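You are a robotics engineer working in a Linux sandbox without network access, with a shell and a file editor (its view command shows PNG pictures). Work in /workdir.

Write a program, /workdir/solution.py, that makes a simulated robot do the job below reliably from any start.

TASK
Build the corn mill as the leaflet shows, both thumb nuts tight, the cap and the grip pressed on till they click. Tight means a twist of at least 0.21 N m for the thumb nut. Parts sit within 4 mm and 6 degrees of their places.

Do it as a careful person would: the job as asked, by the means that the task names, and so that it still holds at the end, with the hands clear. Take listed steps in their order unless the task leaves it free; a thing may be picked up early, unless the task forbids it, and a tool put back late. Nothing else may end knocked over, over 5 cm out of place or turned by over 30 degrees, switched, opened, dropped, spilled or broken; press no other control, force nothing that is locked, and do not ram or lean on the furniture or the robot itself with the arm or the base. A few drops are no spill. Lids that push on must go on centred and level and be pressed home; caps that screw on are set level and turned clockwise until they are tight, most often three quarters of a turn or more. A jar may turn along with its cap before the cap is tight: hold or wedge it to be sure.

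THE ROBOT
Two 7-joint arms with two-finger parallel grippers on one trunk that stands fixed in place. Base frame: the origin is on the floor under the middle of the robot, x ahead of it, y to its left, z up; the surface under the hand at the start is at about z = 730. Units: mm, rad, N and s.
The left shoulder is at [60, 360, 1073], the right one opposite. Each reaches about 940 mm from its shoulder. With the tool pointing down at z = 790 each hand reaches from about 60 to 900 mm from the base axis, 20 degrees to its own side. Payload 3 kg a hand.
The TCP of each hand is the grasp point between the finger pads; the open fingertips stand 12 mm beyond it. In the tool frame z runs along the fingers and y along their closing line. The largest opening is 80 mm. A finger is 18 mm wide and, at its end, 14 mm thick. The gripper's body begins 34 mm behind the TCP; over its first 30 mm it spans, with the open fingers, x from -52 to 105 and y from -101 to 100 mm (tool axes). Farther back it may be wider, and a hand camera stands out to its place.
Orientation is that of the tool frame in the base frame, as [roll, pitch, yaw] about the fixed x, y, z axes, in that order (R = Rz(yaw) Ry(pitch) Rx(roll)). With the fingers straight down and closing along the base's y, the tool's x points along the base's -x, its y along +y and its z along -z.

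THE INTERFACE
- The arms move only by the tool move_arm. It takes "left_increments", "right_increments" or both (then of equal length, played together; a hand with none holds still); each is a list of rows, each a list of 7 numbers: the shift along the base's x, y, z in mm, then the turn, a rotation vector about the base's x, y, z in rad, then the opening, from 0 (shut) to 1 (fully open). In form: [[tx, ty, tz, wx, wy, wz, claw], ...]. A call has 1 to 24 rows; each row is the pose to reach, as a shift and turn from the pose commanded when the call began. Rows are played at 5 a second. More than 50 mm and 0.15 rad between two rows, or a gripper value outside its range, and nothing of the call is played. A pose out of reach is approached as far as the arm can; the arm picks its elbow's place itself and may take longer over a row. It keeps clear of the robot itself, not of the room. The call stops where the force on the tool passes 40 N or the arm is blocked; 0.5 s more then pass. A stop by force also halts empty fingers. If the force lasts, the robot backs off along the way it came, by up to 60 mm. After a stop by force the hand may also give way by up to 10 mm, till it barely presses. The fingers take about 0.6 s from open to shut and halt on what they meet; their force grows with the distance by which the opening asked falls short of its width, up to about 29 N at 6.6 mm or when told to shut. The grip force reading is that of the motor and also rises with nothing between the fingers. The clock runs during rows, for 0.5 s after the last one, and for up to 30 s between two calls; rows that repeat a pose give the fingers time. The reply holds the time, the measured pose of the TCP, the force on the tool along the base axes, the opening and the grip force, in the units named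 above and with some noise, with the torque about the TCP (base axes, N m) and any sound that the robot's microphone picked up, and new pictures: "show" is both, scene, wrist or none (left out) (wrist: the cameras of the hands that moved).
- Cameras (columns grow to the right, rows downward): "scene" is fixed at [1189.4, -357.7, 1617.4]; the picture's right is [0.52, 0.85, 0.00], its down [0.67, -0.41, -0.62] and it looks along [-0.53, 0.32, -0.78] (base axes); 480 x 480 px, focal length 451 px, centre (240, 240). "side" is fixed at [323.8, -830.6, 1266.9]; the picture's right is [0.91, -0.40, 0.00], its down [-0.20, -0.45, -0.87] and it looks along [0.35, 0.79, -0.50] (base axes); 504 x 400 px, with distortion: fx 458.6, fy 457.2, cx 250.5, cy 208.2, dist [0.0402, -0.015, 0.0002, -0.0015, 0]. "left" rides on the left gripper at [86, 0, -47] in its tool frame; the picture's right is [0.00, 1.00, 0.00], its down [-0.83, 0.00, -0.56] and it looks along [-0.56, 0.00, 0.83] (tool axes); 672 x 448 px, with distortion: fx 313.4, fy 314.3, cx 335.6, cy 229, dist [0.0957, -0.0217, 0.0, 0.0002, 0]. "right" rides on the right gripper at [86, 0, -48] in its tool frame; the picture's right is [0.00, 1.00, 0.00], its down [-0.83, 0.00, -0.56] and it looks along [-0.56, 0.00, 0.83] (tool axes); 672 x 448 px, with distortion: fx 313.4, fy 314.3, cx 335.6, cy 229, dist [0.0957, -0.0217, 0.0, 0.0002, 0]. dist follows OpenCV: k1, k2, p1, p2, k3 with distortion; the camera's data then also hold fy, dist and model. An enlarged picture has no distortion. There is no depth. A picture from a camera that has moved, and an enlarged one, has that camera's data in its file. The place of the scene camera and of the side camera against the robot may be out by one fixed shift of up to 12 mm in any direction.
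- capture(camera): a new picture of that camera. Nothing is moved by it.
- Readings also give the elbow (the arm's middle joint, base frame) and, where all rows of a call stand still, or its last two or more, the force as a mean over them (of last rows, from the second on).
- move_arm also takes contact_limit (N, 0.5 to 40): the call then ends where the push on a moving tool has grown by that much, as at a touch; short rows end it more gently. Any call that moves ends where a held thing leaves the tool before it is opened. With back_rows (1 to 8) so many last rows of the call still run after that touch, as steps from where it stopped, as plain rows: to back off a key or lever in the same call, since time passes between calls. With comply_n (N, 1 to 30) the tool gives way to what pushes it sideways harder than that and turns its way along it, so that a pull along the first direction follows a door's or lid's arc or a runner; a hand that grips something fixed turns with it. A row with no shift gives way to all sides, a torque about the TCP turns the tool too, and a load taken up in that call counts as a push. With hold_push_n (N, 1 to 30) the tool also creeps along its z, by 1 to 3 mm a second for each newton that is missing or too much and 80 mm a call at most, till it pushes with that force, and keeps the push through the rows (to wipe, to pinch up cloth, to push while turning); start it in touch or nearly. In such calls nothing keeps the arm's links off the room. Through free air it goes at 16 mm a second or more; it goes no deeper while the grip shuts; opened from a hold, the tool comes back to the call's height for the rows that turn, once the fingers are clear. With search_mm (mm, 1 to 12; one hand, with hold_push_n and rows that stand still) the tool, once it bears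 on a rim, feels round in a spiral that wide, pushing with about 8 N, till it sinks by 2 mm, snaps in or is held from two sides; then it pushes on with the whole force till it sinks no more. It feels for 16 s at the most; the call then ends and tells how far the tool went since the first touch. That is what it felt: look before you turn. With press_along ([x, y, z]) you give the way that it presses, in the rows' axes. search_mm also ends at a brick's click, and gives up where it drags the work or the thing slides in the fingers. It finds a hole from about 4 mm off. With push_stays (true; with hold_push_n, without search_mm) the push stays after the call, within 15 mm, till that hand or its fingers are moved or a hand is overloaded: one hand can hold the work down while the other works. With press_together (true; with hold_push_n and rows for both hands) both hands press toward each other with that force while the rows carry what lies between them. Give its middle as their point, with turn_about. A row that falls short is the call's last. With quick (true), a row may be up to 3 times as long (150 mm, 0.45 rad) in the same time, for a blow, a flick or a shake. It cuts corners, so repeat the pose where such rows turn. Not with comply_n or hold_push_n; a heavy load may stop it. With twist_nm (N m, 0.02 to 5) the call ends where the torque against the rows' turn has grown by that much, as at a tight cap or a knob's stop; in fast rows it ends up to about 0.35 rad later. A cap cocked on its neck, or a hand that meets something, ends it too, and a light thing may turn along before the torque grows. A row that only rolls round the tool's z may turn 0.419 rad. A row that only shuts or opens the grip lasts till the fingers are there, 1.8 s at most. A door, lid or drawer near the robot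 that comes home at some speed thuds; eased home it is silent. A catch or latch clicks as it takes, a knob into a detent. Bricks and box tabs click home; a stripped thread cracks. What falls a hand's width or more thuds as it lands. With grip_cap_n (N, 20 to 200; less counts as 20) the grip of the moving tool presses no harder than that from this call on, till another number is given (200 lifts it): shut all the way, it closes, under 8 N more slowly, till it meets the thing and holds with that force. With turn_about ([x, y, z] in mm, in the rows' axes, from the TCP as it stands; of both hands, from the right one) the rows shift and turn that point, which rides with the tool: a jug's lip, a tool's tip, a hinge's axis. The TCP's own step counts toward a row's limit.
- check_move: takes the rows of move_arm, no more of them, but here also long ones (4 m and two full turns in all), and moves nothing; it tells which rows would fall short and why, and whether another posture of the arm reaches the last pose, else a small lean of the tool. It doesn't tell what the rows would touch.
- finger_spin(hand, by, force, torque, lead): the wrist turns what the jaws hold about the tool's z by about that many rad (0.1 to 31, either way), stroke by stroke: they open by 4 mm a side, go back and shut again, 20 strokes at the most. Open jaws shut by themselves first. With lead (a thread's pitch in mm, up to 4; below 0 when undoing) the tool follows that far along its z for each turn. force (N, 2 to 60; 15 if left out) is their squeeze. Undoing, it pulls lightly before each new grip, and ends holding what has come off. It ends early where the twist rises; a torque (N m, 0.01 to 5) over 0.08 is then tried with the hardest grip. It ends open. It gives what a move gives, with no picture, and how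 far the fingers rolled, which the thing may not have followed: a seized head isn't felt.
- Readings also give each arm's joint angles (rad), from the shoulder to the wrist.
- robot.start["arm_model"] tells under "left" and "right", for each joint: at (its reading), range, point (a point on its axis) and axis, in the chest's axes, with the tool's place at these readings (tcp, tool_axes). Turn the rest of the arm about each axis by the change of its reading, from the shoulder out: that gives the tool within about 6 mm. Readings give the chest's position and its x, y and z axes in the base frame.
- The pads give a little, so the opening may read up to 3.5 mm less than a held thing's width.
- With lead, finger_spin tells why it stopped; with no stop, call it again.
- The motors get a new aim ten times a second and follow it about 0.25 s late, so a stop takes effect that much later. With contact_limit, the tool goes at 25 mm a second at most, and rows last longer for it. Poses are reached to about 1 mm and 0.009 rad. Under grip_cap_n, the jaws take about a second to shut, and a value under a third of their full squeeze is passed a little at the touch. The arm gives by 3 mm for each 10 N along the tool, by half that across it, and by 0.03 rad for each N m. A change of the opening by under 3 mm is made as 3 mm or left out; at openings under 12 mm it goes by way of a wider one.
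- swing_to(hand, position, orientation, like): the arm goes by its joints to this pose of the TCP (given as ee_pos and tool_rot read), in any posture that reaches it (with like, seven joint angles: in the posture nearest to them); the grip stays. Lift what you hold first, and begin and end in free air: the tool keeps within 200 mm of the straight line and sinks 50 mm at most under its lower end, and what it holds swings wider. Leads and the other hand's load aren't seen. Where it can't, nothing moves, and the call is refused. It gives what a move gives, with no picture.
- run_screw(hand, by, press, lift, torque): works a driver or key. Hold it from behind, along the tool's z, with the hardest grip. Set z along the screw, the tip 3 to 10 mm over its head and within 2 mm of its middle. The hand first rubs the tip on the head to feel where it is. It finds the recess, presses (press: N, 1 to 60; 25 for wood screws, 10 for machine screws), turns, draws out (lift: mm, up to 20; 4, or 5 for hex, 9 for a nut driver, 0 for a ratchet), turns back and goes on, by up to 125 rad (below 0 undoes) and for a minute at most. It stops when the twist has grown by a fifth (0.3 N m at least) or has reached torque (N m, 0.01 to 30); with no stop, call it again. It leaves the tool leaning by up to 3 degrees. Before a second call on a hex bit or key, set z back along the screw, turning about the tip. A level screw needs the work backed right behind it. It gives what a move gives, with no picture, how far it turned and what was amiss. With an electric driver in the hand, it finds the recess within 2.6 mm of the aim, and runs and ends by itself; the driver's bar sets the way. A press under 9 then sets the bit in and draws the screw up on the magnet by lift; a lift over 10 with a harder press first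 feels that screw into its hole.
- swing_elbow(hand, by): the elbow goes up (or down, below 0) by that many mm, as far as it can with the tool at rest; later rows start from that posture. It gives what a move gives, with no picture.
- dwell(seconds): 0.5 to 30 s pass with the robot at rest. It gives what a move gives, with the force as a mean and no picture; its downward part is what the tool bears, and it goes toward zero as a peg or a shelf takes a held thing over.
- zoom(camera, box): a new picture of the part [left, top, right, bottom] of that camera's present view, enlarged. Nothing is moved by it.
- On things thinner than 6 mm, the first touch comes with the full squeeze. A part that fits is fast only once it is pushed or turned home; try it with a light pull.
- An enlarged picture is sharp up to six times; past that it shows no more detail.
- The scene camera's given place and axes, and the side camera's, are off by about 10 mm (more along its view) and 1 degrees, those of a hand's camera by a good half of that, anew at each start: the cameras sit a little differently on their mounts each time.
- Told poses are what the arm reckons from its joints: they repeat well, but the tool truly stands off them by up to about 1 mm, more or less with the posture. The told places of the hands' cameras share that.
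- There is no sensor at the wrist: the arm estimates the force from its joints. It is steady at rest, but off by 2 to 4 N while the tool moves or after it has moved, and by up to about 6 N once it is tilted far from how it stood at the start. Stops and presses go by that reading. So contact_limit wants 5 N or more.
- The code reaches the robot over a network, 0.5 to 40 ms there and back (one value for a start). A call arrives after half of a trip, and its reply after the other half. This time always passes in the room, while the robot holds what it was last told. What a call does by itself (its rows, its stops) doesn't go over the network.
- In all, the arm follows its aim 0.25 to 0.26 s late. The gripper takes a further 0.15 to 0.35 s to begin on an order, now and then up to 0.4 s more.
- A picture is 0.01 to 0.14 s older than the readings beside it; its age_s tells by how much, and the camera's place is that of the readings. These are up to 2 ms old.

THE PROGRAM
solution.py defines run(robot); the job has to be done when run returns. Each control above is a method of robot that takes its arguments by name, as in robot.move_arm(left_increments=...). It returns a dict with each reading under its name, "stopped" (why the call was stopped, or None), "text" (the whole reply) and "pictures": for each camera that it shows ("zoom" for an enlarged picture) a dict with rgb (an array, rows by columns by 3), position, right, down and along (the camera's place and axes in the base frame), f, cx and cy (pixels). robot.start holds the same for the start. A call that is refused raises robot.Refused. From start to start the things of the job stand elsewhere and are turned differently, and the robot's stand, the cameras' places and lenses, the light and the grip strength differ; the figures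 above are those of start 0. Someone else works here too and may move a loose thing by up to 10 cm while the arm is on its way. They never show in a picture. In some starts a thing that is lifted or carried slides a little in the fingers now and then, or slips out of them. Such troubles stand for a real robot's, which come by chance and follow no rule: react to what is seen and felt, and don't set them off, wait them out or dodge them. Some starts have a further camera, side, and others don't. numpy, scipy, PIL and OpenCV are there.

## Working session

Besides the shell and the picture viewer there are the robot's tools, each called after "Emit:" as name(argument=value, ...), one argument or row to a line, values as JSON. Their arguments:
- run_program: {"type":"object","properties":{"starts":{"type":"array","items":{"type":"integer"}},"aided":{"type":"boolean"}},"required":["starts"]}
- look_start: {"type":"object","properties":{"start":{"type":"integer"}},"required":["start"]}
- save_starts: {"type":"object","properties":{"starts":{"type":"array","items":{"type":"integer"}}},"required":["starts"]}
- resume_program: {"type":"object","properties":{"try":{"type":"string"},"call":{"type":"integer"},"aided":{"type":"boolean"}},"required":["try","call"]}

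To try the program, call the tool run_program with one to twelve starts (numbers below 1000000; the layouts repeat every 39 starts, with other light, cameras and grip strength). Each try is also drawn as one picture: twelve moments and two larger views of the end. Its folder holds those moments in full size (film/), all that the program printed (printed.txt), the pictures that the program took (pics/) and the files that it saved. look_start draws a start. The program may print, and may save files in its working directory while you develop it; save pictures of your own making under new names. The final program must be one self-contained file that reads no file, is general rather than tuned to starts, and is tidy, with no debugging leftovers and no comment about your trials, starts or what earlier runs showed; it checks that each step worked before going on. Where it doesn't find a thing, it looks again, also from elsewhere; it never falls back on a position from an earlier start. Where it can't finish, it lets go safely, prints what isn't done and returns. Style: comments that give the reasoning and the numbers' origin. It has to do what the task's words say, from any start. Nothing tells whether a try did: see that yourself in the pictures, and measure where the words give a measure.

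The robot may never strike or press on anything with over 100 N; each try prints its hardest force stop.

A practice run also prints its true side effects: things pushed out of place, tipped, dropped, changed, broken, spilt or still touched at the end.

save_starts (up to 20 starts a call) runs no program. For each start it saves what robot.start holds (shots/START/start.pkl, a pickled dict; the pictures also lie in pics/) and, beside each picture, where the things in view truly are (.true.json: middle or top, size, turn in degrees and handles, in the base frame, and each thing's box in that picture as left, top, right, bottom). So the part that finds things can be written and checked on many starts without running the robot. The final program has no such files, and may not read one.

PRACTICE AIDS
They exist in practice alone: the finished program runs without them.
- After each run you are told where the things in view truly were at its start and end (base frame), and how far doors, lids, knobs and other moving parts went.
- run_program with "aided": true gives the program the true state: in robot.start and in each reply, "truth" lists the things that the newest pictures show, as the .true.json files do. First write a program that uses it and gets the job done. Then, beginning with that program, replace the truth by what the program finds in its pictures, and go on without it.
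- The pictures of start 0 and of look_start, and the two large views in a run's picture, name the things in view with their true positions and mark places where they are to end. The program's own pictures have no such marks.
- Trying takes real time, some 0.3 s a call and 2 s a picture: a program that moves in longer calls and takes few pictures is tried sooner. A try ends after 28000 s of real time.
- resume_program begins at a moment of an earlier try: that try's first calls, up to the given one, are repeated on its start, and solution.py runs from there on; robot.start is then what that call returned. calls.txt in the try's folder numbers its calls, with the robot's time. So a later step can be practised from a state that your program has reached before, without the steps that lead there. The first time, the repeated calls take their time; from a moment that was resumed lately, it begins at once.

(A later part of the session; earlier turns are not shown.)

```bash
cd /workdir && ls -la src && wc -l src/* && cat build.sh
```

```text
total 120
drwxr-xr-x 2 agent agent  4096 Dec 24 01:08 .
drwxr-xr-x 9 agent agent  4096 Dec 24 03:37 ..
-rw-r--r-- 1 agent agent  2376 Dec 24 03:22 a_head.py
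-rw-r--r-- 1 agent agent  8171 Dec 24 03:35 b_shapes.py
-rw-r--r-- 1 agent agent  4224 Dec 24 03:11 c_parts.py
-rw-r--r-- 1 agent agent  7624 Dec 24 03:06 d_view.py
-rw-r--r-- 1 agent agent  7242 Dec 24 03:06 e_fit.py
-rw-r--r-- 1 agent agent  9707 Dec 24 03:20 f_arm.py
-rw-r--r-- 1 agent agent 13809 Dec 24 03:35 g_world.py
-rw-r--r-- 1 agent agent 12326 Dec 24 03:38 h_plan.py
-rw-r--r-- 1 agent agent 32090 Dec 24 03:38 i_build.py
   95 src/a_head.py
  161 src/b_shapes.py
   61 src/c_parts.py
  153 src/d_view.py
  141 src/e_fit.py
  193 src/f_arm.py
  252 src/g_world.py
  219 src/h_plan.py
  634 src/i_build.py
 1909 total
#!/bin/bash
# usage: build.sh [extra.py]  -> solution.py
cat src/[a-z]_*.py "$@" > solution.py && python3 -m py_compile solution.py && wc -l solution.py
```

```bash
cd /workdir && cat src/a_head.py src/b_shapes.py src/c_parts.py
```

```text
import collections
import contextlib
import copy
import functools
import itertools
import re

import cv2
import numpy as np
from scipy import ndimage
from scipy.optimize import least_squares
from scipy.spatial.transform import Rotation

# ----------------------------------------------------------------------------------------------
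# Poses: 4 x 4 matrices in the base frame, in mm
# ----------------------------------------------------------------------------------------------

UP = np.array([0.0, 0.0, 1.0])
DOWN = np.diag([-1.0, 1.0, -1.0])  # the tool's axes with the fingers down, camera toward the robot


def unit(v):
    v = np.asarray(v, float)
    return v / np.maximum(np.linalg.norm(v, axis=-1, keepdims=True), 1e-12)


def rot(vector):
    return cv2.Rodrigues(np.asarray(vector, float))[0]


def rotvec(R):
    return Rotation.from_matrix(R).as_rotvec()


def rot_z(angle):
    return rot(UP * angle)


def rot_between(a, b):
    """The smallest rotation that takes direction a to direction b."""
    a, b = unit(a), unit(b)
    axis = np.cross(a, b)
    if np.linalg.norm(axis) < 1e-9 and a @ b < 0:
        axis = np.cross(a, [0.6, 0.8, 0.0]) * 1e-9
    return rot(unit(axis) * np.arctan2(np.linalg.norm(axis), a @ b))


def wrap(angle, period=2 * np.pi):
    return (angle + period / 2) % period - period / 2


def pose(p=(0, 0, 0), R=np.eye(3)):
    T = np.eye(4)
    T[:3, :3], T[:3, 3] = R, p
    return T


def inv(T):
    return pose(-T[:3, :3].T @ T[:3, 3], T[:3, :3].T)


def apply(T, points):
    return np.asarray(points, float) @ T[:3, :3].T + T[:3, 3]


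def shifted(T, by):
    return pose(T[:3, 3] + by, T[:3, :3])


def turned(T, R, about):
    """A pose rotated about a point."""
    return pose(about, R) @ pose(-np.asarray(about, float)) @ T


def heading(T):
    """The direction of a pose's x axis about the vertical."""
    return np.arctan2(T[1, 0], T[0, 0])


def tilt(T):
    """The angle between a pose's z axis and the vertical, in degrees."""
    return np.degrees(np.arccos(np.clip(T[2, 2], -1, 1)))


def tool_axes(yaw, lean=(0, 0, 0)):
    """Fingers down, turned by yaw about the vertical, then leaned by a level rotation vector."""
    return rot(lean) @ rot_z(yaw) @ DOWN


def yaw_and_lean(R):
    lean = rot_between(-UP, R[:, 2])
    level = lean.T @ R @ DOWN
    return np.arctan2(level[1, 0], level[0, 0]), rotvec(lean)


# ----------------------------------------------------------------------------------------------
# Shapes: what a camera should see of a part (edges, coloured surface) and what the part hides
# ----------------------------------------------------------------------------------------------

GRAZE = 0.8  # mm: a surface this close to an edge is the edge's own and does not hide it


def outside(*gaps):
    """The distance from a solid, given the distances from its faces; negative inside."""
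    return np.sqrt(sum(np.maximum(gap, 0) ** 2 for gap in gaps)) + np.minimum(functools.reduce(np.maximum, gaps), 0)


class Lathe:
    """A solid of revolution. The profile lists (radius, height) anticlockwise round its section;
    a third entry marks a corner that shows no clear edge."""

    def __init__(self, colour, profile, at=(0, 0)):
        self.colour = colour
        self.at = np.array([*at, 0.0])
        self.sharp = [len(corner) == 2 and corner[0] > 0 for corner in profile]
        self.a = np.array([corner[:2] for corner in profile], float)
        self.b = np.roll(self.a, -1, axis=0)
        t = np.linspace(0, 2 * np.pi, 24, endpoint=False)
        self.hull = np.vstack([np.c_[r * np.cos(t), r * np.sin(t), 0 * t + z] for r, z in self.a]) + self.at

    def edges(self, eye, step):
        """Points and tangents on the corner circles and on the outlines seen from eye."""
        eye = eye - self.at
        points, tangents = [], []
        for (r, z), (r1, z1), sharp in zip(self.a, self.b, self.sharp):
            if sharp:
                t = np.linspace(0, 2 * np.pi, max(16, int(2 * np.pi * r / step)), endpoint=False)
                points.append(np.c_[r * np.cos(t), r * np.sin(t), 0 * t + z])
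                tangents.append(np.c_[-np.sin(t), np.cos(t), 0 * t])
            if z1 - z > 2.5 and r > 0:
                # The outline is where the sight line is tangent to this cone.
                c = (r + (r1 - r) / (z1 - z) * (eye[2] - z)) / (np.hypot(*eye[:2]) + 1e-9)
                count = max(2, int((z1 - z) / step))
                s = (np.arange(count)[:, None] + 0.5) / count
                for side in (-1, 1) if abs(c) < 0.97 else ():
                    t = np.arctan2(eye[1], eye[0]) + side * np.arccos(c)
                    low = np.array([r * np.cos(t), r * np.sin(t), z])
                    high = np.array([r1 * np.cos(t), r1 * np.sin(t), z1])
                    points.append(low + s * (high - low))
                    tangents.append(np.tile(unit(high - low), (count, 1)))
        if not points:
            return np.zeros((0, 3)), np.zeros((0, 3))
        return np.vstack(points) + self.at, np.vstack(tangents)

    def surface(self, step):
        points = [np.zeros((0, 3))]
        for a, b in zip(self.a, self.b):
            count = int(np.linalg.norm(b - a) / step + 0.7) if a[0] + b[0] > 0 else 0
            for r, z in a + (np.arange(count)[:, None] + 0.5) / max(count, 1) * (b - a):
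                t = np.linspace(0, 2 * np.pi, max(4, int(2 * np.pi * r / step)), endpoint=False)
                points.append(np.c_[r * np.cos(t), r * np.sin(t), 0 * t + z])
        return np.vstack(points) + self.at

    def hides(self, eye, points):
        """Which sight lines from the points to eye cross one of the cones or flat rings."""
        p, d = points - self.at, unit(eye - points)
        length = np.linalg.norm(eye - points, axis=1)
        dd, pd, pp = (d[:, :2] ** 2).sum(1), (p[:, :2] * d[:, :2]).sum(1), (p[:, :2] ** 2).sum(1)
        hit = np.zeros(len(p), bool)
        with np.errstate(all="ignore"):
            for (r0, z0), (r1, z1) in zip(self.a, self.b):
                if z0 == z1:
                    t = (z0 - p[:, 2]) / d[:, 2]
                    r = np.sqrt(pp + 2 * t * pd + t * t * dd)
                    hit |= (t > GRAZE) & (t < length) & ((r - r0) * (r - r1) <= 0)
                elif r0 + r1 > 0:
                    slope = (r1 - r0) / (z1 - z0)
                    r, dr = r0 + slope * (p[:, 2] - z0), slope * d[:, 2]
                    a, b, c = dd - dr * dr, pd - r * dr, pp - r * r
                    root = np.sqrt(b * b - a * c)
                    for t in ((-b - root) / a, (-b + root) / a):
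                        z = p[:, 2] + t * d[:, 2]
                        hit |= (t > GRAZE) & (t < length) & ((z - z0) * (z - z1) <= 0)
        return hit

    def distance(self, points):
        """Distance to the solid with its bores and hollows filled; negative inside."""
        p = points - self.at
        (_, low), (radius, high) = self.a.min(0), self.a.max(0)
        return outside(np.hypot(p[:, 0], p[:, 1]) - radius, np.maximum(low - p[:, 2], p[:, 2] - high))


class Box:
    def __init__(self, colour, x, y, z):
        self.colour = colour
        self.low, self.high = np.array([x, y, z], float).T
        self.hull = self.surface(max(self.high - self.low) / 8, rim=True)

    def edges(self, eye, step):
        points, tangents = [], []
        for k in range(3):
            count = max(1, int((self.high[k] - self.low[k]) / step))
            for ends in itertools.product((0, 1), repeat=2):
                line = np.tile(np.where(np.insert(ends, k, 0), self.high, self.low), (count, 1))
                line[:, k] += (np.arange(count) + 0.5) / count * (self.high[k] - self.low[k])
                points.append(line)
                tangents.append(np.tile(np.eye(3)[k], (count, 1)))
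        return np.vstack(points), np.vstack(tangents)

    def surface(self, step, rim=False):
        """Points on the faces: the middles of a grid's cells, or with rim its nodes."""
        size = self.high - self.low
        counts = np.maximum(1, np.round(size / step)).astype(int)
        ticks = [np.arange(n + 1) / n if rim else (np.arange(n) + 0.5) / n for n in counts]
        faces = [np.stack(np.meshgrid(*ticks[:k], [0, 1], *ticks[k + 1:]), -1).reshape(-1, 3) for k in range(3)]
        return self.low + np.unique(np.vstack(faces), axis=0) * size

    def hides(self, eye, points):
        d = unit(eye - points) + 1e-12
        t0, t1 = (self.low - points) / d, (self.high - points) / d
        enter, leave = np.minimum(t0, t1).max(1), np.maximum(t0, t1).min(1)
        return (leave > np.maximum(enter, GRAZE)) & (enter < np.linalg.norm(eye - points, axis=1))

    def distance(self, points):
        return outside(*np.maximum(self.low - points, points - self.high).T)


class Shape:
    """A rigid thing made of lathes and boxes. Its origin is at its foot, z along its axis."""

    def __init__(self, *solids):
        self.solids = solids
        self.hull = np.vstack([solid.hull for solid in solids])
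        self.middle = (self.hull.min(0) + self.hull.max(0)) / 2
        self.radius = np.linalg.norm(self.hull - self.middle, axis=1).max()
        self.step = np.clip(self.radius / 12, 1.5, 5.0)  # a few hundred edge points for any size
        self.round = all(isinstance(solid, Lathe) and not solid.at.any() for solid in solids)
        patches = [solid.surface(2 * self.step) for solid in solids]
        self.skin = np.vstack(patches)
        self.skin_colour = np.repeat([solid.colour for solid in solids], [len(p) for p in patches])

    def edges(self, eye):
        step = min(self.step, max(1.5, np.linalg.norm(eye - self.middle) / 55))  # finer from close by
        points, tangents = zip(*(solid.edges(eye, step) for solid in self.solids))
        return np.vstack(points), np.vstack(tangents)

    def hides(self, eye, points):
        return np.any([solid.hides(eye, points) for solid in self.solids], axis=0)

    def distance(self, points):
        return np.min([solid.distance(points) for solid in self.solids], axis=0)


def hidden(things, eye, points):
    """Which points are hidden from eye by any of the (shape, pose) pairs."""
    mask = np.zeros(len(points), bool)
    sight = unit(points - eye)
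    for shape, T in things:
        to_middle = apply(T, shape.middle) - eye
        near = ~mask & (to_middle @ to_middle - (sight @ to_middle) ** 2 < shape.radius ** 2)
        if near.any():
            back = inv(T)
            mask[near] = shape.hides(apply(back, eye), apply(back, points[near]))
    return mask


# ----------------------------------------------------------------------------------------------
# The parts and the hand, in mm. The sizes were measured in enlarged, calibrated pictures.
# ----------------------------------------------------------------------------------------------

def bore_mouth(radius, z, at):
    """The mouth of a hole in a box: an edge to look for, with no body."""
    return Lathe("green", [(radius, z), (radius + 0.01, z, 0)], at)


def post(x):
    return [Lathe("green", [(0, 18), (10.9, 18, 0), (8, 140), (0, 140)], (x, 0)),
            Lathe("steel", [(0, 140), (4, 140), (4, 161, 0), (3, 162), (0, 162)], (x, 0))]


STUD_X, STUD_TOP, PIN_X = 108.0, 162.0, 64.0
PEG = [Lathe("green", [(0, 18), (21.9, 18), (21.9, 37, 0), (19.9, 40), (0, 40)]),
       Lathe("steel", [(0, 40), (12, 40, 0), (12, 49, 0), (9.5, 52), (0, 52)])]

SHAPES = {
    # The plate is 18 mm thick; its rounded edge shows 2 mm lower.
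    "base": Shape(Box("green", (-124.8, 124.8), (-59.7, 59.7), (0, 16)), *PEG, *post(-STUD_X), *post(STUD_X)),
    "peg": Shape(*PEG), "post": Shape(*post(0)), "posts": Shape(*post(-STUD_X), *post(STUD_X)),
    "pan": Shape(Lathe("steel", [(22.6, 0), (82, 0), (82, 34), (79, 34), (79, 4), (22.6, 4)])),
    "bed": Shape(Lathe("stone", [(12.6, 0), (55, 0), (55, 22), (13, 22, 0), (6.6, 22, 0), (6.6, 12, 0), (12.6, 12, 0)]),
                 Lathe("brass", [(6.6, 22, 0), (13, 22), (13, 42), (6.6, 42)])),
    "runner": Shape(Lathe("stone", [(13.8, 0), (55, 0), (55, 22), (21.8, 22, 0), (21.8, 12, 0), (13.8, 12)]),
                    Lathe("green", [(21.8, 22, 0), (27, 22), (27, 42), (21.8, 42)])),
    "hopper": Shape(Lathe("steel", [(29.5, 0), (31.5, 0, 0), (31.5, 17, 0), (64, 44), (64, 50), (62.4, 50),
                                    (62.4, 44.1), (29.5, 17.9)])),
    # The shaft's worm, from 40 to 80 mm, has no plain outline and is left out.
    "shaft": Shape(Lathe("steel", [(0, 0), (4.5, 0), (6, 1.5, 0), (6, 40, 0), (0, 40)]),
                   Lathe("steel", [(0, 80), (6, 80, 0), (6, 139.5, 0), (4.5, 141), (0, 141)])),
    "bridge": Shape(Box("green", (-124, 124), (-16, 16), (0, 10)), bore_mouth(10.6, 10, (0, 0)),
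                    bore_mouth(4.7, 10, (-STUD_X, 0)), bore_mouth(4.7, 10, (STUD_X, 0))),
    "nut": Shape(Lathe("brass", [(4.3, 0), (8, 0), (8, 5), (14.5, 5), (14.5, 16), (4.3, 16)])),
    "bush": Shape(Lathe("red", [(6.5, 0), (10, 0), (10, 9), (15.5, 9), (15.5, 19), (6.5, 19)])),
    "crank": Shape(Lathe("green", [(6.3, 0), (14.5, 0), (14.5, 20), (6.3, 20)]),
                   Box("green", (12, 73.8), (-8.7, 8.7), (2, 11.3)),
                   Lathe("steel", [(0, 12), (5, 12), (5, 38.5, 0), (3.5, 40), (0, 40)], (PIN_X, 0))),
    "cap": Shape(Lathe("black", [(6.3, 0), (12, 0), (12, 16), (10, 18), (0, 18), (0, 10), (6.3, 10, 0)])),
    "grip": Shape(Lathe("wood", [(5.3, 0), (12, 0), (12, 40, 0), (10, 42), (0, 42), (0, 29), (5.3, 29, 0)])),
}
BOARD = Shape(Box("cream", (-170, 170), (-440, 440), (-12, 0)))
TABLE_Z, BOARD_Z = 730.0, 742.0
COUNTER_Z = 1030.0  # the counter to the right of the table, with what stands on it
TABLE_HALF = 545.0  # from the middle of the board to the wall on the left and to the table's right edge

# The shaft's socket on the board, with the foot of the shaft as its origin.
SOCKET = Shape(Lathe("cream", [(7, 0, 0), (14, 0), (14, 26), (7, 26)]))

# One finger with its pad's face at y = 0, a little oversize: the part of a picture that it covers.
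FINGER = Shape(Box("black", (-10.5, 10.5), (-1, 16), (-12, 13.5)), Box("steel", (-12, 12), (0, 34), (-40, -8)))
# For clearances: a finger at its true size; the hand's body, its camera, the box at its back, the wrist.
FINGER_POINTS = np.vstack([Box("", (-9, 9), (0, 14), (-8, 12)).surface(6, rim=True),
                           Box("", (-10, 10), (8, 28), (-34, -14)).surface(8, rim=True)])
HAND = Shape(Box("", (-24, 24), (-102, 102), (-150, -34)), Box("", (24, 106), (-18, 18), (-100, -43)),
             Box("", (-53, -24), (-20, 20), (-85, -40)),
             Lathe("", [(0, -290), (52, -290), (47, -150), (47, -100), (30, -60), (0, -60)]))
HAND_POINTS = np.vstack([box.surface(10, rim=True) for box in HAND.solids[:3]] + [HAND.solids[3].surface(16)])
```

```bash
cd /workdir && cat src/d_view.py src/e_fit.py src/f_arm.py
```

```text
# ----------------------------------------------------------------------------------------------
# Pictures and model fitting
# ----------------------------------------------------------------------------------------------

# The hand camera's nominal pose in the tool frame (columns: the picture's right, down, along).
CAMERA = pose((85.7, 0.0, -47.5), np.array([[0, 1, 0], [-0.8268, 0, -0.5625], [-0.5625, 0, 0.8268]]).T)


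# The paints as log(red / green) and log(blue / green), with the board as white, and their spreads.
PAINTS = {"green": (-0.5, -0.2, 0.3, 0.3), "brass": (0.23, -0.95, 0.25, 0.45), "red": (0.95, -0.07, 0.45, 0.4),
          "wood": (0.23, -0.32, 0.13, 0.2), "stone": (0.0, 0.02, 0.13, 0.17), "black": (0.0, 0.05, 0.16, 0.22)}
DARK = {"stone": -0.5, "black": -0.8}  # the log of the brightness, against the board's, that these stay under


class View:
    """One picture of a hand camera with the camera's true pose."""

    def __init__(self, picture, mount, white, gap):
        axes = np.array([picture["right"], picture["down"], picture["along"]], float).T
        self.told = pose(picture["position"], Rotation.from_matrix(axes).as_matrix())
        self.rgb = np.asarray(picture["rgb"])
        self.size = np.array(self.rgb.shape[1::-1])
        self.f = np.array([picture["f"], picture.get("fy", picture["f"])])
        self.centre = np.array([picture["cx"], picture["cy"]]) - 0.5  # pixel centres are whole numbers
        self.k1, self.k2 = picture.get("dist", (0, 0))[:2]
        self.white, self.gap = white, gap
        self.set_mount(mount)

    def smooth(self):
        return cv2.GaussianBlur(self.rgb.astype(np.float32), (0, 0), 0.8)

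    def tensor(self):
        """The colour gradient's strength by direction, spread over about 1.5 mm or pixels."""
        blur = np.clip(self.f[0] / 500, 1.0, 3.0)
        log = cv2.GaussianBlur(np.log(self.smooth + 25), (0, 0), blur)
        gx, gy = (cv2.Sobel(log, -1, *order, scale=blur / 8) for order in ((1, 0), (0, 1)))
        return cv2.GaussianBlur(np.dstack([(gx * gx).sum(2), (gx * gy).sum(2), (gy * gy).sum(2)]), (0, 0), blur * 0.8)

    def free(self):
        """1 where the fingers do not cover the picture."""
        tool = self.told @ inv(CAMERA)
        return self.uncovered([(FINGER, tool @ pose(R=rot_z(turn)) @ pose((0, self.gap / 2, 0))) for turn in (0, np.pi)])

    def uncovered(self, things):
        mask = np.ones(self.rgb.shape[:2], np.uint8)
        for shape, T in things:
            for solid in shape.solids:
                points = apply(T, solid.hull)
                points = points[(points - self.eye) @ self.T[:3, 2] > 15]
                if len(points) > 2:
                    cv2.fillConvexPoly(mask, cv2.convexHull(self.project(points).astype(np.int32)), 0)
        return mask

    def paint(self, colour, pixels):
        """How well the pixels show a paint, from 0 to 1."""
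        log = np.log((sample(self.smooth, pixels) + 4) / self.white)
        red, blue, red_spread, blue_spread = PAINTS[colour]
        off = ((log[..., 0] - log[..., 1] - red) / red_spread) ** 2 + ((log[..., 2] - log[..., 1] - blue) / blue_spread) ** 2
        return np.clip(1.6 - off, 0, 1) * np.clip((DARK.get(colour, 9) - log[..., 1]) / 0.25 + 0.5, 0, 1)

    def set_mount(self, mount):
        self.mount, self.T = mount, self.told @ mount
        self.eye = self.T[:3, 3]
        self.__dict__.pop("free", None)

    def project(self, points):
        v = (points - self.eye) @ self.T[:3, :3]
        u = v[..., :2] / np.maximum(v[..., 2:], 1.0)
        r2 = np.minimum((u * u).sum(-1, keepdims=True), 2.0)
        return u * (1 + self.k1 * r2 + self.k2 * r2 * r2) * self.f + self.centre

    def local_rays(self, pixels):
        u = seen = (np.asarray(pixels, float) - self.centre) / self.f
        for _ in range(6):
            r2 = (u * u).sum(-1, keepdims=True)
            u = seen / (1 + self.k1 * r2 + self.k2 * r2 * r2)
        return unit(np.concatenate([u, np.ones_like(u[..., :1])], -1))

    def rays(self, pixels):
        return self.local_rays(pixels) @ self.T[:3, :3].T

    def at_height(self, pixels, z):
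        rays = self.rays(pixels)
        return self.eye + rays * (z - self.eye[2]) / np.minimum(rays[..., 2:], -1e-3)

    def shows(self, pixels, mask=None):
        """Which pixels lie in the picture and not on the fingers."""
        within = np.clip(pixels, 3, self.size - 4)
        column, row = np.moveaxis(within.astype(int), -1, 0)
        return (within == pixels).all(-1) & ((self.free if mask is None else mask)[row, column] > 0)

    def scale(self, point):
        """Pixels per mm at a point."""
        return self.f[0] / max((point - self.eye) @ self.T[:3, 2], 20.0)


def sample(image, pixels):
    """Bilinear samples of an image at an array of pixels of shape (rows, columns, 2)."""
    return cv2.remap(image, pixels.astype(np.float32), None, cv2.INTER_LINEAR, borderMode=cv2.BORDER_REPLICATE)


def white_of(views):
    """The colour of the board and the table, which fill the brighter part of these pictures."""
    pixels = np.vstack([view.smooth[:280:4, ::4].reshape(-1, 3) for view in views]) + 4
    return np.median(pixels[pixels[:, 1] > np.percentile(pixels[:, 1], 55)], axis=0)


def calibrate(views):
    """The camera's offset from its told pose: the one that makes the sight lines of features that
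    are matched between pictures meet. Also returns the features' places."""
    sift = cv2.SIFT_create(2500, contrastThreshold=0.012, enable_precise_upscale=True)
    features = []
    for view in views:
        keys, descriptors = sift.detectAndCompute(cv2.cvtColor(view.rgb, cv2.COLOR_RGB2GRAY), view.free)
        features.append((np.array([key.pt for key in keys]), descriptors))
    first, second, rays = [], [], []
    for i, j in itertools.combinations(range(len(views)), 2):
        (a, da), (b, db) = features[i], features[j]
        if min(len(a), len(b)) < 10 or np.linalg.norm(views[i].eye - views[j].eye) < 30:
            continue
        for best, other in cv2.BFMatcher().knnMatch(da, db, k=2):
            u, v = a[best.queryIdx], b[best.trainIdx]
            if best.distance < 0.72 * other.distance and np.linalg.norm(u - v) > 5:  # not the fingers
                first.append(i)
                second.append(j)
                rays.append([views[i].local_rays(u), views[j].local_rays(v)])
    rays, told = np.array(rays).reshape(-1, 2, 3), np.array([view.told for view in views])

    def meet(x):
        T = told @ pose(x[:3], rot(x[3:]))
        a = np.einsum("nij,nj->ni", T[first, :3, :3], rays[:, 0])
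        b = np.einsum("nij,nj->ni", T[second, :3, :3], rays[:, 1])
        base, normal = T[second, :3, 3] - T[first, :3, 3], np.cross(a, b)
        depth = (np.cross(base, b) * normal).sum(1) / ((normal ** 2).sum(1) + 1e-12)
        return (unit(normal) * base).sum(1), depth, T[first, :3, 3] + a * depth[:, None], normal

    x = np.zeros(6)
    spread = np.array([6, 6, 8, 0.01, 0.01, 0.01])  # how far the task says that a mount is out
    _, depth, _, normal = meet(x)
    good = (depth > 100) & (depth < 800) & (np.linalg.norm(normal, axis=1) > 0.08)
    if good.sum() < 30:
        return np.eye(4), np.zeros((0, 3))
    for softness in (4.0, 1.5, 0.4):
        x = least_squares(lambda x: np.r_[meet(x)[0][good], 0.3 * x / spread], x,
                          loss="cauchy", f_scale=softness, x_scale=spread).x
    miss, _, places, _ = meet(x)
    good &= abs(miss) < 1.5
    return pose(x[:3], rot(x[3:])), places[good]


# Qualities of a fit in an enlarged picture: a right one has 0.7 to 0.99, a wrong one mostly under 0.4.
SEEN, GOOD = 0.45, 0.85


def visible(view, points, things):
    keep = view.shows(view.project(points)) & ((points - view.eye) @ view.T[:3, 2] > 20)
    keep[keep] = ~hidden(things, view.eye, points[keep])
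    return keep


def model_edges(view, shape, T, others):
    """The visible edge points of a shape: in its own frame, as pixels, and their normals there."""
    local, tangents = shape.edges(apply(inv(T), view.eye))
    keep = visible(view, apply(T, local), [(shape, T), *others])
    local, tangents = local[keep], tangents[keep]
    pixels = view.project(apply(T, local))
    along = unit(view.project(apply(T, local + 0.1 * tangents)) - pixels)
    return local, pixels, along[:, ::-1] * [-1, 1]


def nearest_edges(view, pixels, normals, reach):
    """Looks across each model edge, up to reach pixels either way. Returns the offset of the
    best step in colour there and its weight, from 0 (none) to 1 (a clear step)."""
    pitch = max(0.5, reach / 14)
    span = max(1, round(1.3 / pitch))
    count = int(reach / pitch) + span + 2
    offsets = np.arange(-count, count + 1) * pitch
    across = pixels[:, None] + offsets[:, None] * normals[:, None]
    along = normals[:, None, ::-1] * [-1, 1]
    profile = sum(sample(view.smooth, across + k * along) for k in (-3, -1.5, 0, 1.5, 3)) / 5
    step = np.linalg.norm(profile[:, 2 * span:] - profile[:, :-2 * span], axis=2)
    # Divided by the brightness, an edge is as strong in shade as in light.
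    contrast = (step / (profile[:, span:-span].mean(2) + 25))[:, 1:-1]
    offsets = offsets[span + 1:-span - 1]
    peak = (step[:, 1:-1] >= step[:, :-2]) & (step[:, 1:-1] > step[:, 2:])
    weight = np.clip((contrast - 0.03) / 0.1, 0, 1) * peak
    merit = weight * np.sqrt(np.minimum(contrast, 0.4)) * np.exp(-1.2 * (offsets / reach) ** 2)
    rows, best = np.arange(len(step)), merit.argmax(1)
    before, top, after = (step[rows, best + k] for k in range(3))
    fine = np.clip(0.5 * (before - after) / np.minimum(before - 2 * top + after, -1e-6), -0.5, 0.5)
    return offsets[best] + fine * pitch, weight[rows, best]


def fit(shape, T, views, others=(), reach=3.0, spread=(5, 5, 5, 0.2, 0.2, 0.2), axes=np.eye(3), pivot=None,
        remount=False):
    """Moves a shape from T till its edges lie on those of the pictures, looking first reach mm far
    and then ever nearer. Spread tells how far it is likely to be from T, along and about the axes
    (mm, rad) through the pivot, a point of the shape. With remount, the mount of the camera that
    took the views is corrected as well."""
    prior, mount = T, views[0].mount
    pivot = shape.middle if pivot is None else pivot
    weigh = np.kron(np.eye(2), axes) / spread
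    stiffness = np.zeros((12, 12))
    stiffness[:6, :6] = weigh @ weigh.T
    stiffness[6:, 6:] = np.diag(1 / np.square([2, 2, 2, 0.003, 0.003, 0.003]))  # what calibrate leaves open
    size = 12 if remount else 6
    for reach in np.geomspace(reach, 0.4, 5).repeat(2):
        middle, back = apply(T, pivot), inv(views[0].mount) @ mount
        H = stiffness.copy()
        g = stiffness @ np.r_[apply(prior, pivot) - middle, rotvec(prior[:3, :3] @ T[:3, :3].T),
                              back[:3, 3], rotvec(back[:3, :3])]
        for view in views:
            local, pixels, normals = model_edges(view, shape, T, others)
            if len(local) < 6:
                continue
            scale, points, R = view.scale(apply(T, shape.middle)), apply(T, local), view.T[:3, :3]
            within = max(reach * scale, 2.5)
            offsets, weights = nearest_edges(view, pixels, normals, within)
            shift = np.stack([((view.project(points + e) - pixels) * normals).sum(1) * 10 for e in np.eye(3) / 10], 1)
            J = np.c_[shift, np.cross(points - middle, shift), -shift @ R, -np.cross(points - view.eye, shift) @ R]
            # Errors of neighbouring points go together, so a picture counts as 60 points at the most.
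            weights = weights / (1 + (2.5 * offsets / within) ** 2) ** 2
            weights = weights * min(1, 60 / len(local)) / (0.5 + 0.1 * scale) ** 2
            H += J.T @ (J * weights[:, None])
            g += J.T @ (weights * offsets)
        step = np.linalg.solve(H[:size, :size], g[:size])
        T = shifted(turned(T, rot(step[3:6]), middle), step[:3])
        for view in views if remount else ():
            view.set_mount(view.mount @ pose(step[6:9], rot(step[9:])))
    return T


def quality(shape, T, views, others=()):
    """From 0 to 1: the share of the expected edges that is there, times that of the expected paint."""
    edges, paints = [], {colour: [] for colour in PAINTS}
    for view in views:
        local, pixels, normals = model_edges(view, shape, T, others)
        if len(local) < 6:
            continue
        tolerance = 1.0 + 0.2 * view.scale(apply(T, shape.middle))
        offsets, weights = nearest_edges(view, pixels, normals, 2 * tolerance)
        edges.extend(np.sqrt(weights) * np.exp(-0.5 * (offsets / tolerance) ** 2))
        skin = apply(T, shape.skin)
        seen = visible(view, skin, [(shape, T), *others])
        for colour in PAINTS:
            chosen = seen & (shape.skin_colour == colour)
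            if chosen.any():
                paints[colour].extend(view.paint(colour, view.project(skin[chosen])[None])[0])
    if len(edges) < 15:
        return 0.0
    return np.mean(edges) * min([1.0] + [np.mean(shares) + 0.2 for shares in paints.values() if len(shares) > 8])


def best_fit(shape, starts, views, others, enough=GOOD, **options):
    """Fits a shape from one start after the other till it fits well. Returns the best pose and its quality."""
    best = (None, -1.0)
    for T in starts:
        T = fit(shape, T, views, others, **options)
        best = max(best, (T, quality(shape, T, views, others)), key=lambda pair: pair[1])
        if best[1] > enough:
            break
    return best


def square(half, step):
    """Level shifts on a grid."""
    ticks = np.arange(-(half // step), half // step + 1) * step
    return np.array([(x, y, 0.0) for x in ticks for y in ticks])


def slide(shape, T, views, others, shifts):
    """Tries a shape at each of the shifts. Returns the pose whose edges show best, and that score."""
    total, count = np.zeros(len(shifts)), np.zeros(len(shifts))
    for view in views:
        local, _, normals = model_edges(view, shape, T, others)
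        if len(local) < 6:
            continue
        thin = len(local) // 70 + 1
        pixels = view.project(apply(T, local[::thin]) + shifts[:, None])
        xx, xy, yy = np.moveaxis(sample(view.tensor, pixels), -1, 0)
        nx, ny = normals[::thin].T
        across = np.maximum(xx * nx * nx + 2 * xy * nx * ny + yy * ny * ny, 0)
        # An edge is a change across the expected line and none along it; texture has both.
        strength = np.clip((np.sqrt(across) - np.sqrt(np.maximum(xx + yy - across, 0))) / 0.04, 0, 1)
        shown = view.shows(pixels)
        total += (strength * shown).sum(1)
        count += shown.sum(1)
    score = total / (count + 30)
    return shifted(T, shifts[score.argmax()]), score.max()


# ----------------------------------------------------------------------------------------------
# The arms
# ----------------------------------------------------------------------------------------------

class Trouble(Exception):
    """A step went otherwise than planned and has to be begun again."""


class Arm:
    def __init__(self, robot, side):
        self.robot, self.side = robot, side
        self.sign = 1 if side == "left" else -1
        start, model = robot.start, robot.start["arm_model"][side]
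        chest = pose(start["chest position"], np.array(start["chest axes"], float).T)
        self.points = apply(chest, model["point"])
        self.axes = unit(model["axis"]) @ chest[:3, :3].T
        self.q_model, self.limits = np.array(model["at"]), np.array(model["range"])
        self.tool_model = chest @ pose(model["tcp"], np.array(model["tool_axes"], float).T)
        self.shoulder = self.points[0]
        self.home = pose((450, self.sign * 360, 1080), DOWN)  # high up and out of the other arm's way
        self.mount, self.white = np.eye(4), None  # of the hand camera; both come from the survey
        self.held = self.hold = None  # the name of the part in the fingers and its pose in the tool frame
        self.held_width, self.clicks = 0.0, 0
        self.read(start)
        self.opening = min(self.gap, 80.0)
        self.lens = self.view(start["pictures"][side])

    def read(self, reply):
        side = self.side
        self.T = pose(reply[side + "_ee_pos"], Rotation.from_euler("xyz", reply[side + "_tool_rot"]).as_matrix())
        self.p = self.T[:3, 3]
        self.q = np.array(reply[side + "_joint angles"])
        self.gap = reply[side + "_finger_gap"]
        self.clicks += bool(re.search("heard:.*(snap|click)", reply.get("text", "")))
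        if self.held and (self.gap < 0.4 * self.held_width or "left the tool" in (reply["stopped"] or "")):
            name, self.held = self.held, None
            raise Trouble(f"the {name} slipped out of the fingers")
        return reply

    # Kinematics

    def forward(self, q):
        """The tool's pose, and a point and the direction of each joint's axis."""
        T, points, axes = np.eye(4), [], []
        for point, axis, turn in zip(self.points, self.axes, q - self.q_model):
            points.append(apply(T, point))
            axes.append(T[:3, :3] @ axis)
            R = rot(axis * turn)
            T = T @ pose(point - R @ point, R)
        return T @ self.tool_model, np.array(points), np.array(axes)

    def azimuth(self, p):
        return np.arctan2(p[1] - self.shoulder[1], p[0] - self.shoulder[0])

    def middle_yaw(self, p):
        """The tool's yaw at a place with the last joint in the middle of its range."""
        return self.azimuth(p) + self.sign * self.limits[6].mean()

    def wrist_yaw(self, yaw, p, within=np.pi):
        """Yaw unwrapped into the last joint's range."""
        return self.middle_yaw(p) + np.clip(wrap(yaw - self.middle_yaw(p)), -within, within)

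    def upright(self, T):
        """A tool pose without its lean, and with the last joint well off its limits."""
        return pose(T[:3, 3], tool_axes(self.wrist_yaw(yaw_and_lean(T[:3, :3])[0], T[:3, 3], 2.5)))

    def solve(self, T):
        """Joint angles for a tool pose with the elbow up and all joints off their limits, or None."""
        p = T[:3, 3]
        yaw = self.wrist_yaw(yaw_and_lean(T[:3, :3])[0], p)
        q = np.array([-self.sign * self.azimuth(p), 0.5, 0, 1.7, 0, 0.95, self.sign * (yaw - self.azimuth(p))])
        for _ in range(25):
            # The third joint stays at zero, which keeps the elbow in the arm's own plane.
            q, error = self.approach(q, T, [0, 1, 3, 4, 5, 6])
            if error < 2e-3:
                inside = (q > self.limits[:, 0] + 0.2) & (q < self.limits[:, 1] - 0.2)
                return q if inside.all() and q[3] > 0.55 else None  # the arm is straight at 0.47
        return None

    def approach(self, q, T, free):
        """The least change of the free joints that brings the tool nearer to T, and how far off it was."""
        now, points, axes = self.forward(q)
        error = np.r_[(T[:3, 3] - now[:3, 3]) / 300, rotvec(T[:3, :3] @ now[:3, :3].T)]
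        J = np.c_[np.cross(axes, now[:3, 3] - points) / 300, axes].T[:, free]
        q = q.copy()
        q[free] += np.clip(J.T @ np.linalg.solve(J @ J.T + 3e-4 * np.eye(6), error), -0.4, 0.4)
        return q, np.linalg.norm(error)

    def postures(self, poses):
        """The joint angles that the arm will have along a path. It always takes the least joint
        motion, so its elbow drifts sideways when the wrist turns."""
        q = self.q
        for T in poses:
            for _ in range(2):
                q, _ = self.approach(q, T, list(range(7)))
            yield q

    def elbow_offset(self, q):
        """How far the elbow is out of the vertical plane through the shoulder and the wrist."""
        joints = self.forward(q)[1] - self.shoulder
        return abs(joints[3] @ unit(np.cross(UP, joints[4])))

    # Motion

    def send(self, rows, **options):
        """Plays rows of (shift, turn, opening in mm). Returns the reply."""
        rows = [[float(v) for v in (*shift, *turn, opening / 80)] for shift, turn, opening in rows]
        return self.read(self.robot.move_arm(**{self.side + "_increments": rows}, **options))

    def play(self, poses, **options):
        """Plays tool poses as rows. They count from the measured pose, so repeating a move corrects it."""
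        return self.send([(T[:3, 3] - self.p, rotvec(T[:3, :3] @ self.T[:3, :3].T), self.opening) for T in poses], **options)

    def line(self, A, B, step=45.0):
        """Poses from A to B in a straight line; the wrist turns the way that its range allows."""
        (yaw0, lean0), (yaw1, lean1) = yaw_and_lean(A[:3, :3]), yaw_and_lean(B[:3, :3])
        if abs(wrap(yaw1 - yaw0)) < 0.3:
            yaw1 = yaw0 + wrap(yaw1 - yaw0)
        else:
            yaw0, yaw1 = self.wrist_yaw(yaw0, A[:3, 3]), self.wrist_yaw(yaw1, B[:3, 3])
        shift = B[:3, 3] - A[:3, 3]
        turn = np.hypot(yaw1 - yaw0, np.linalg.norm(lean1 - lean0)) + 0.5 * abs(yaw1 - yaw0) * np.linalg.norm(lean1)
        count = int(max(np.linalg.norm(shift) / step, turn / 0.13)) + 1
        return [pose(A[:3, 3] + s * shift, tool_axes(yaw0 + s * (yaw1 - yaw0), lean0 + s * (lean1 - lean0)))
                for s in np.arange(1, count + 1) / count]

    def path(self, *goals, step=45.0):
        return [T for A, B in zip((self.T, *goals), goals) if not np.allclose(A, B, atol=1e-3)
                for T in self.line(A, B, step)] or [goals[-1]]

    def move(self, *goals, step=45.0, rest=0, **options):
        """Goes through the goals and rests there for so many rows; returns why it stopped, or None."""
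        poses = self.path(*goals, step=step)
        while poses:
            batch, poses = poses[:21], poses[21:]
            reply = self.play(batch + batch[-1:] * (0 if poses else rest), **options)
            if reply["stopped"]:
                return reply["stopped"]
            if poses:
                poses = self.line(self.T, poses[0], step) + poses[1:]
        return None

    def roll(self, angle, opening, sink=0.0):
        """Opens or shuts the fingers, sinks, and turns the upright tool on the spot. These rows count
        from the commanded pose: corrections would pile up while the fingers hold something fixed."""
        self.opening, count = opening, int(abs(angle) / 0.41) + 1  # a row that only rolls may turn 0.419 rad
        rows = [(0 * UP, 0 * UP, opening)] + [(-sink * UP, angle * k / count * UP, opening) for k in range(sink == 0, count + 1)]
        stopped = self.send(rows)["stopped"]
        if stopped:
            raise Trouble(stopped)

    def raise_elbow(self):
        self.read(self.robot.swing_elbow(hand=self.side, by=150))

    def straighten(self):
        """Undoes all drift of the posture. The tool strays a little on the way, so it needs room."""
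        angles, q = Rotation.from_matrix(self.T[:3, :3]).as_euler("xyz"), self.solve(self.T)
        try:
            if q is not None:
                self.read(self.robot.swing_to(hand=self.side, position=self.p.tolist(), orientation=angles.tolist(), like=q.tolist()))
        except self.robot.Refused:
            self.raise_elbow()

    def set_opening(self, opening, **options):
        self.opening = float(np.clip(opening, 0, 80))
        return self.play([self.T], **options)

    # Pictures

    def view(self, picture):
        return View(picture, self.mount, self.white, self.gap)

    def lens_at(self, T):
        """The camera as it would stand with the tool at T, for working out what it sees."""
        self.lens.told, self.lens.gap = T @ CAMERA, self.gap
        self.lens.set_mount(self.mount)
        return self.lens

    def capture(self):
        return self.view(self.robot.capture(camera=self.side)["pictures"][self.side])

    def zoom(self, points, margin=0.0):
        """An enlarged picture that holds the points, with a margin in mm round them."""
        lens = self.lens_at(self.T)
        pixels = lens.project(np.asarray(points, float))
        pixels = np.clip(pixels, 0, lens.size)
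        half = (pixels.max(0) - pixels.min(0)) / 2 + margin * lens.scale(np.mean(points, axis=0))
        half = np.clip((half / lens.size).max(), 1 / 12, 0.499) * lens.size  # sharp up to six times
        middle = np.clip((pixels.max(0) + pixels.min(0)) / 2, half + 0.01, lens.size - half - 0.01)
        box = [float(v) for v in (*(middle - half), *(middle + half))]
        return self.view(self.robot.zoom(camera=self.side, box=box)["pictures"]["zoom"])
```

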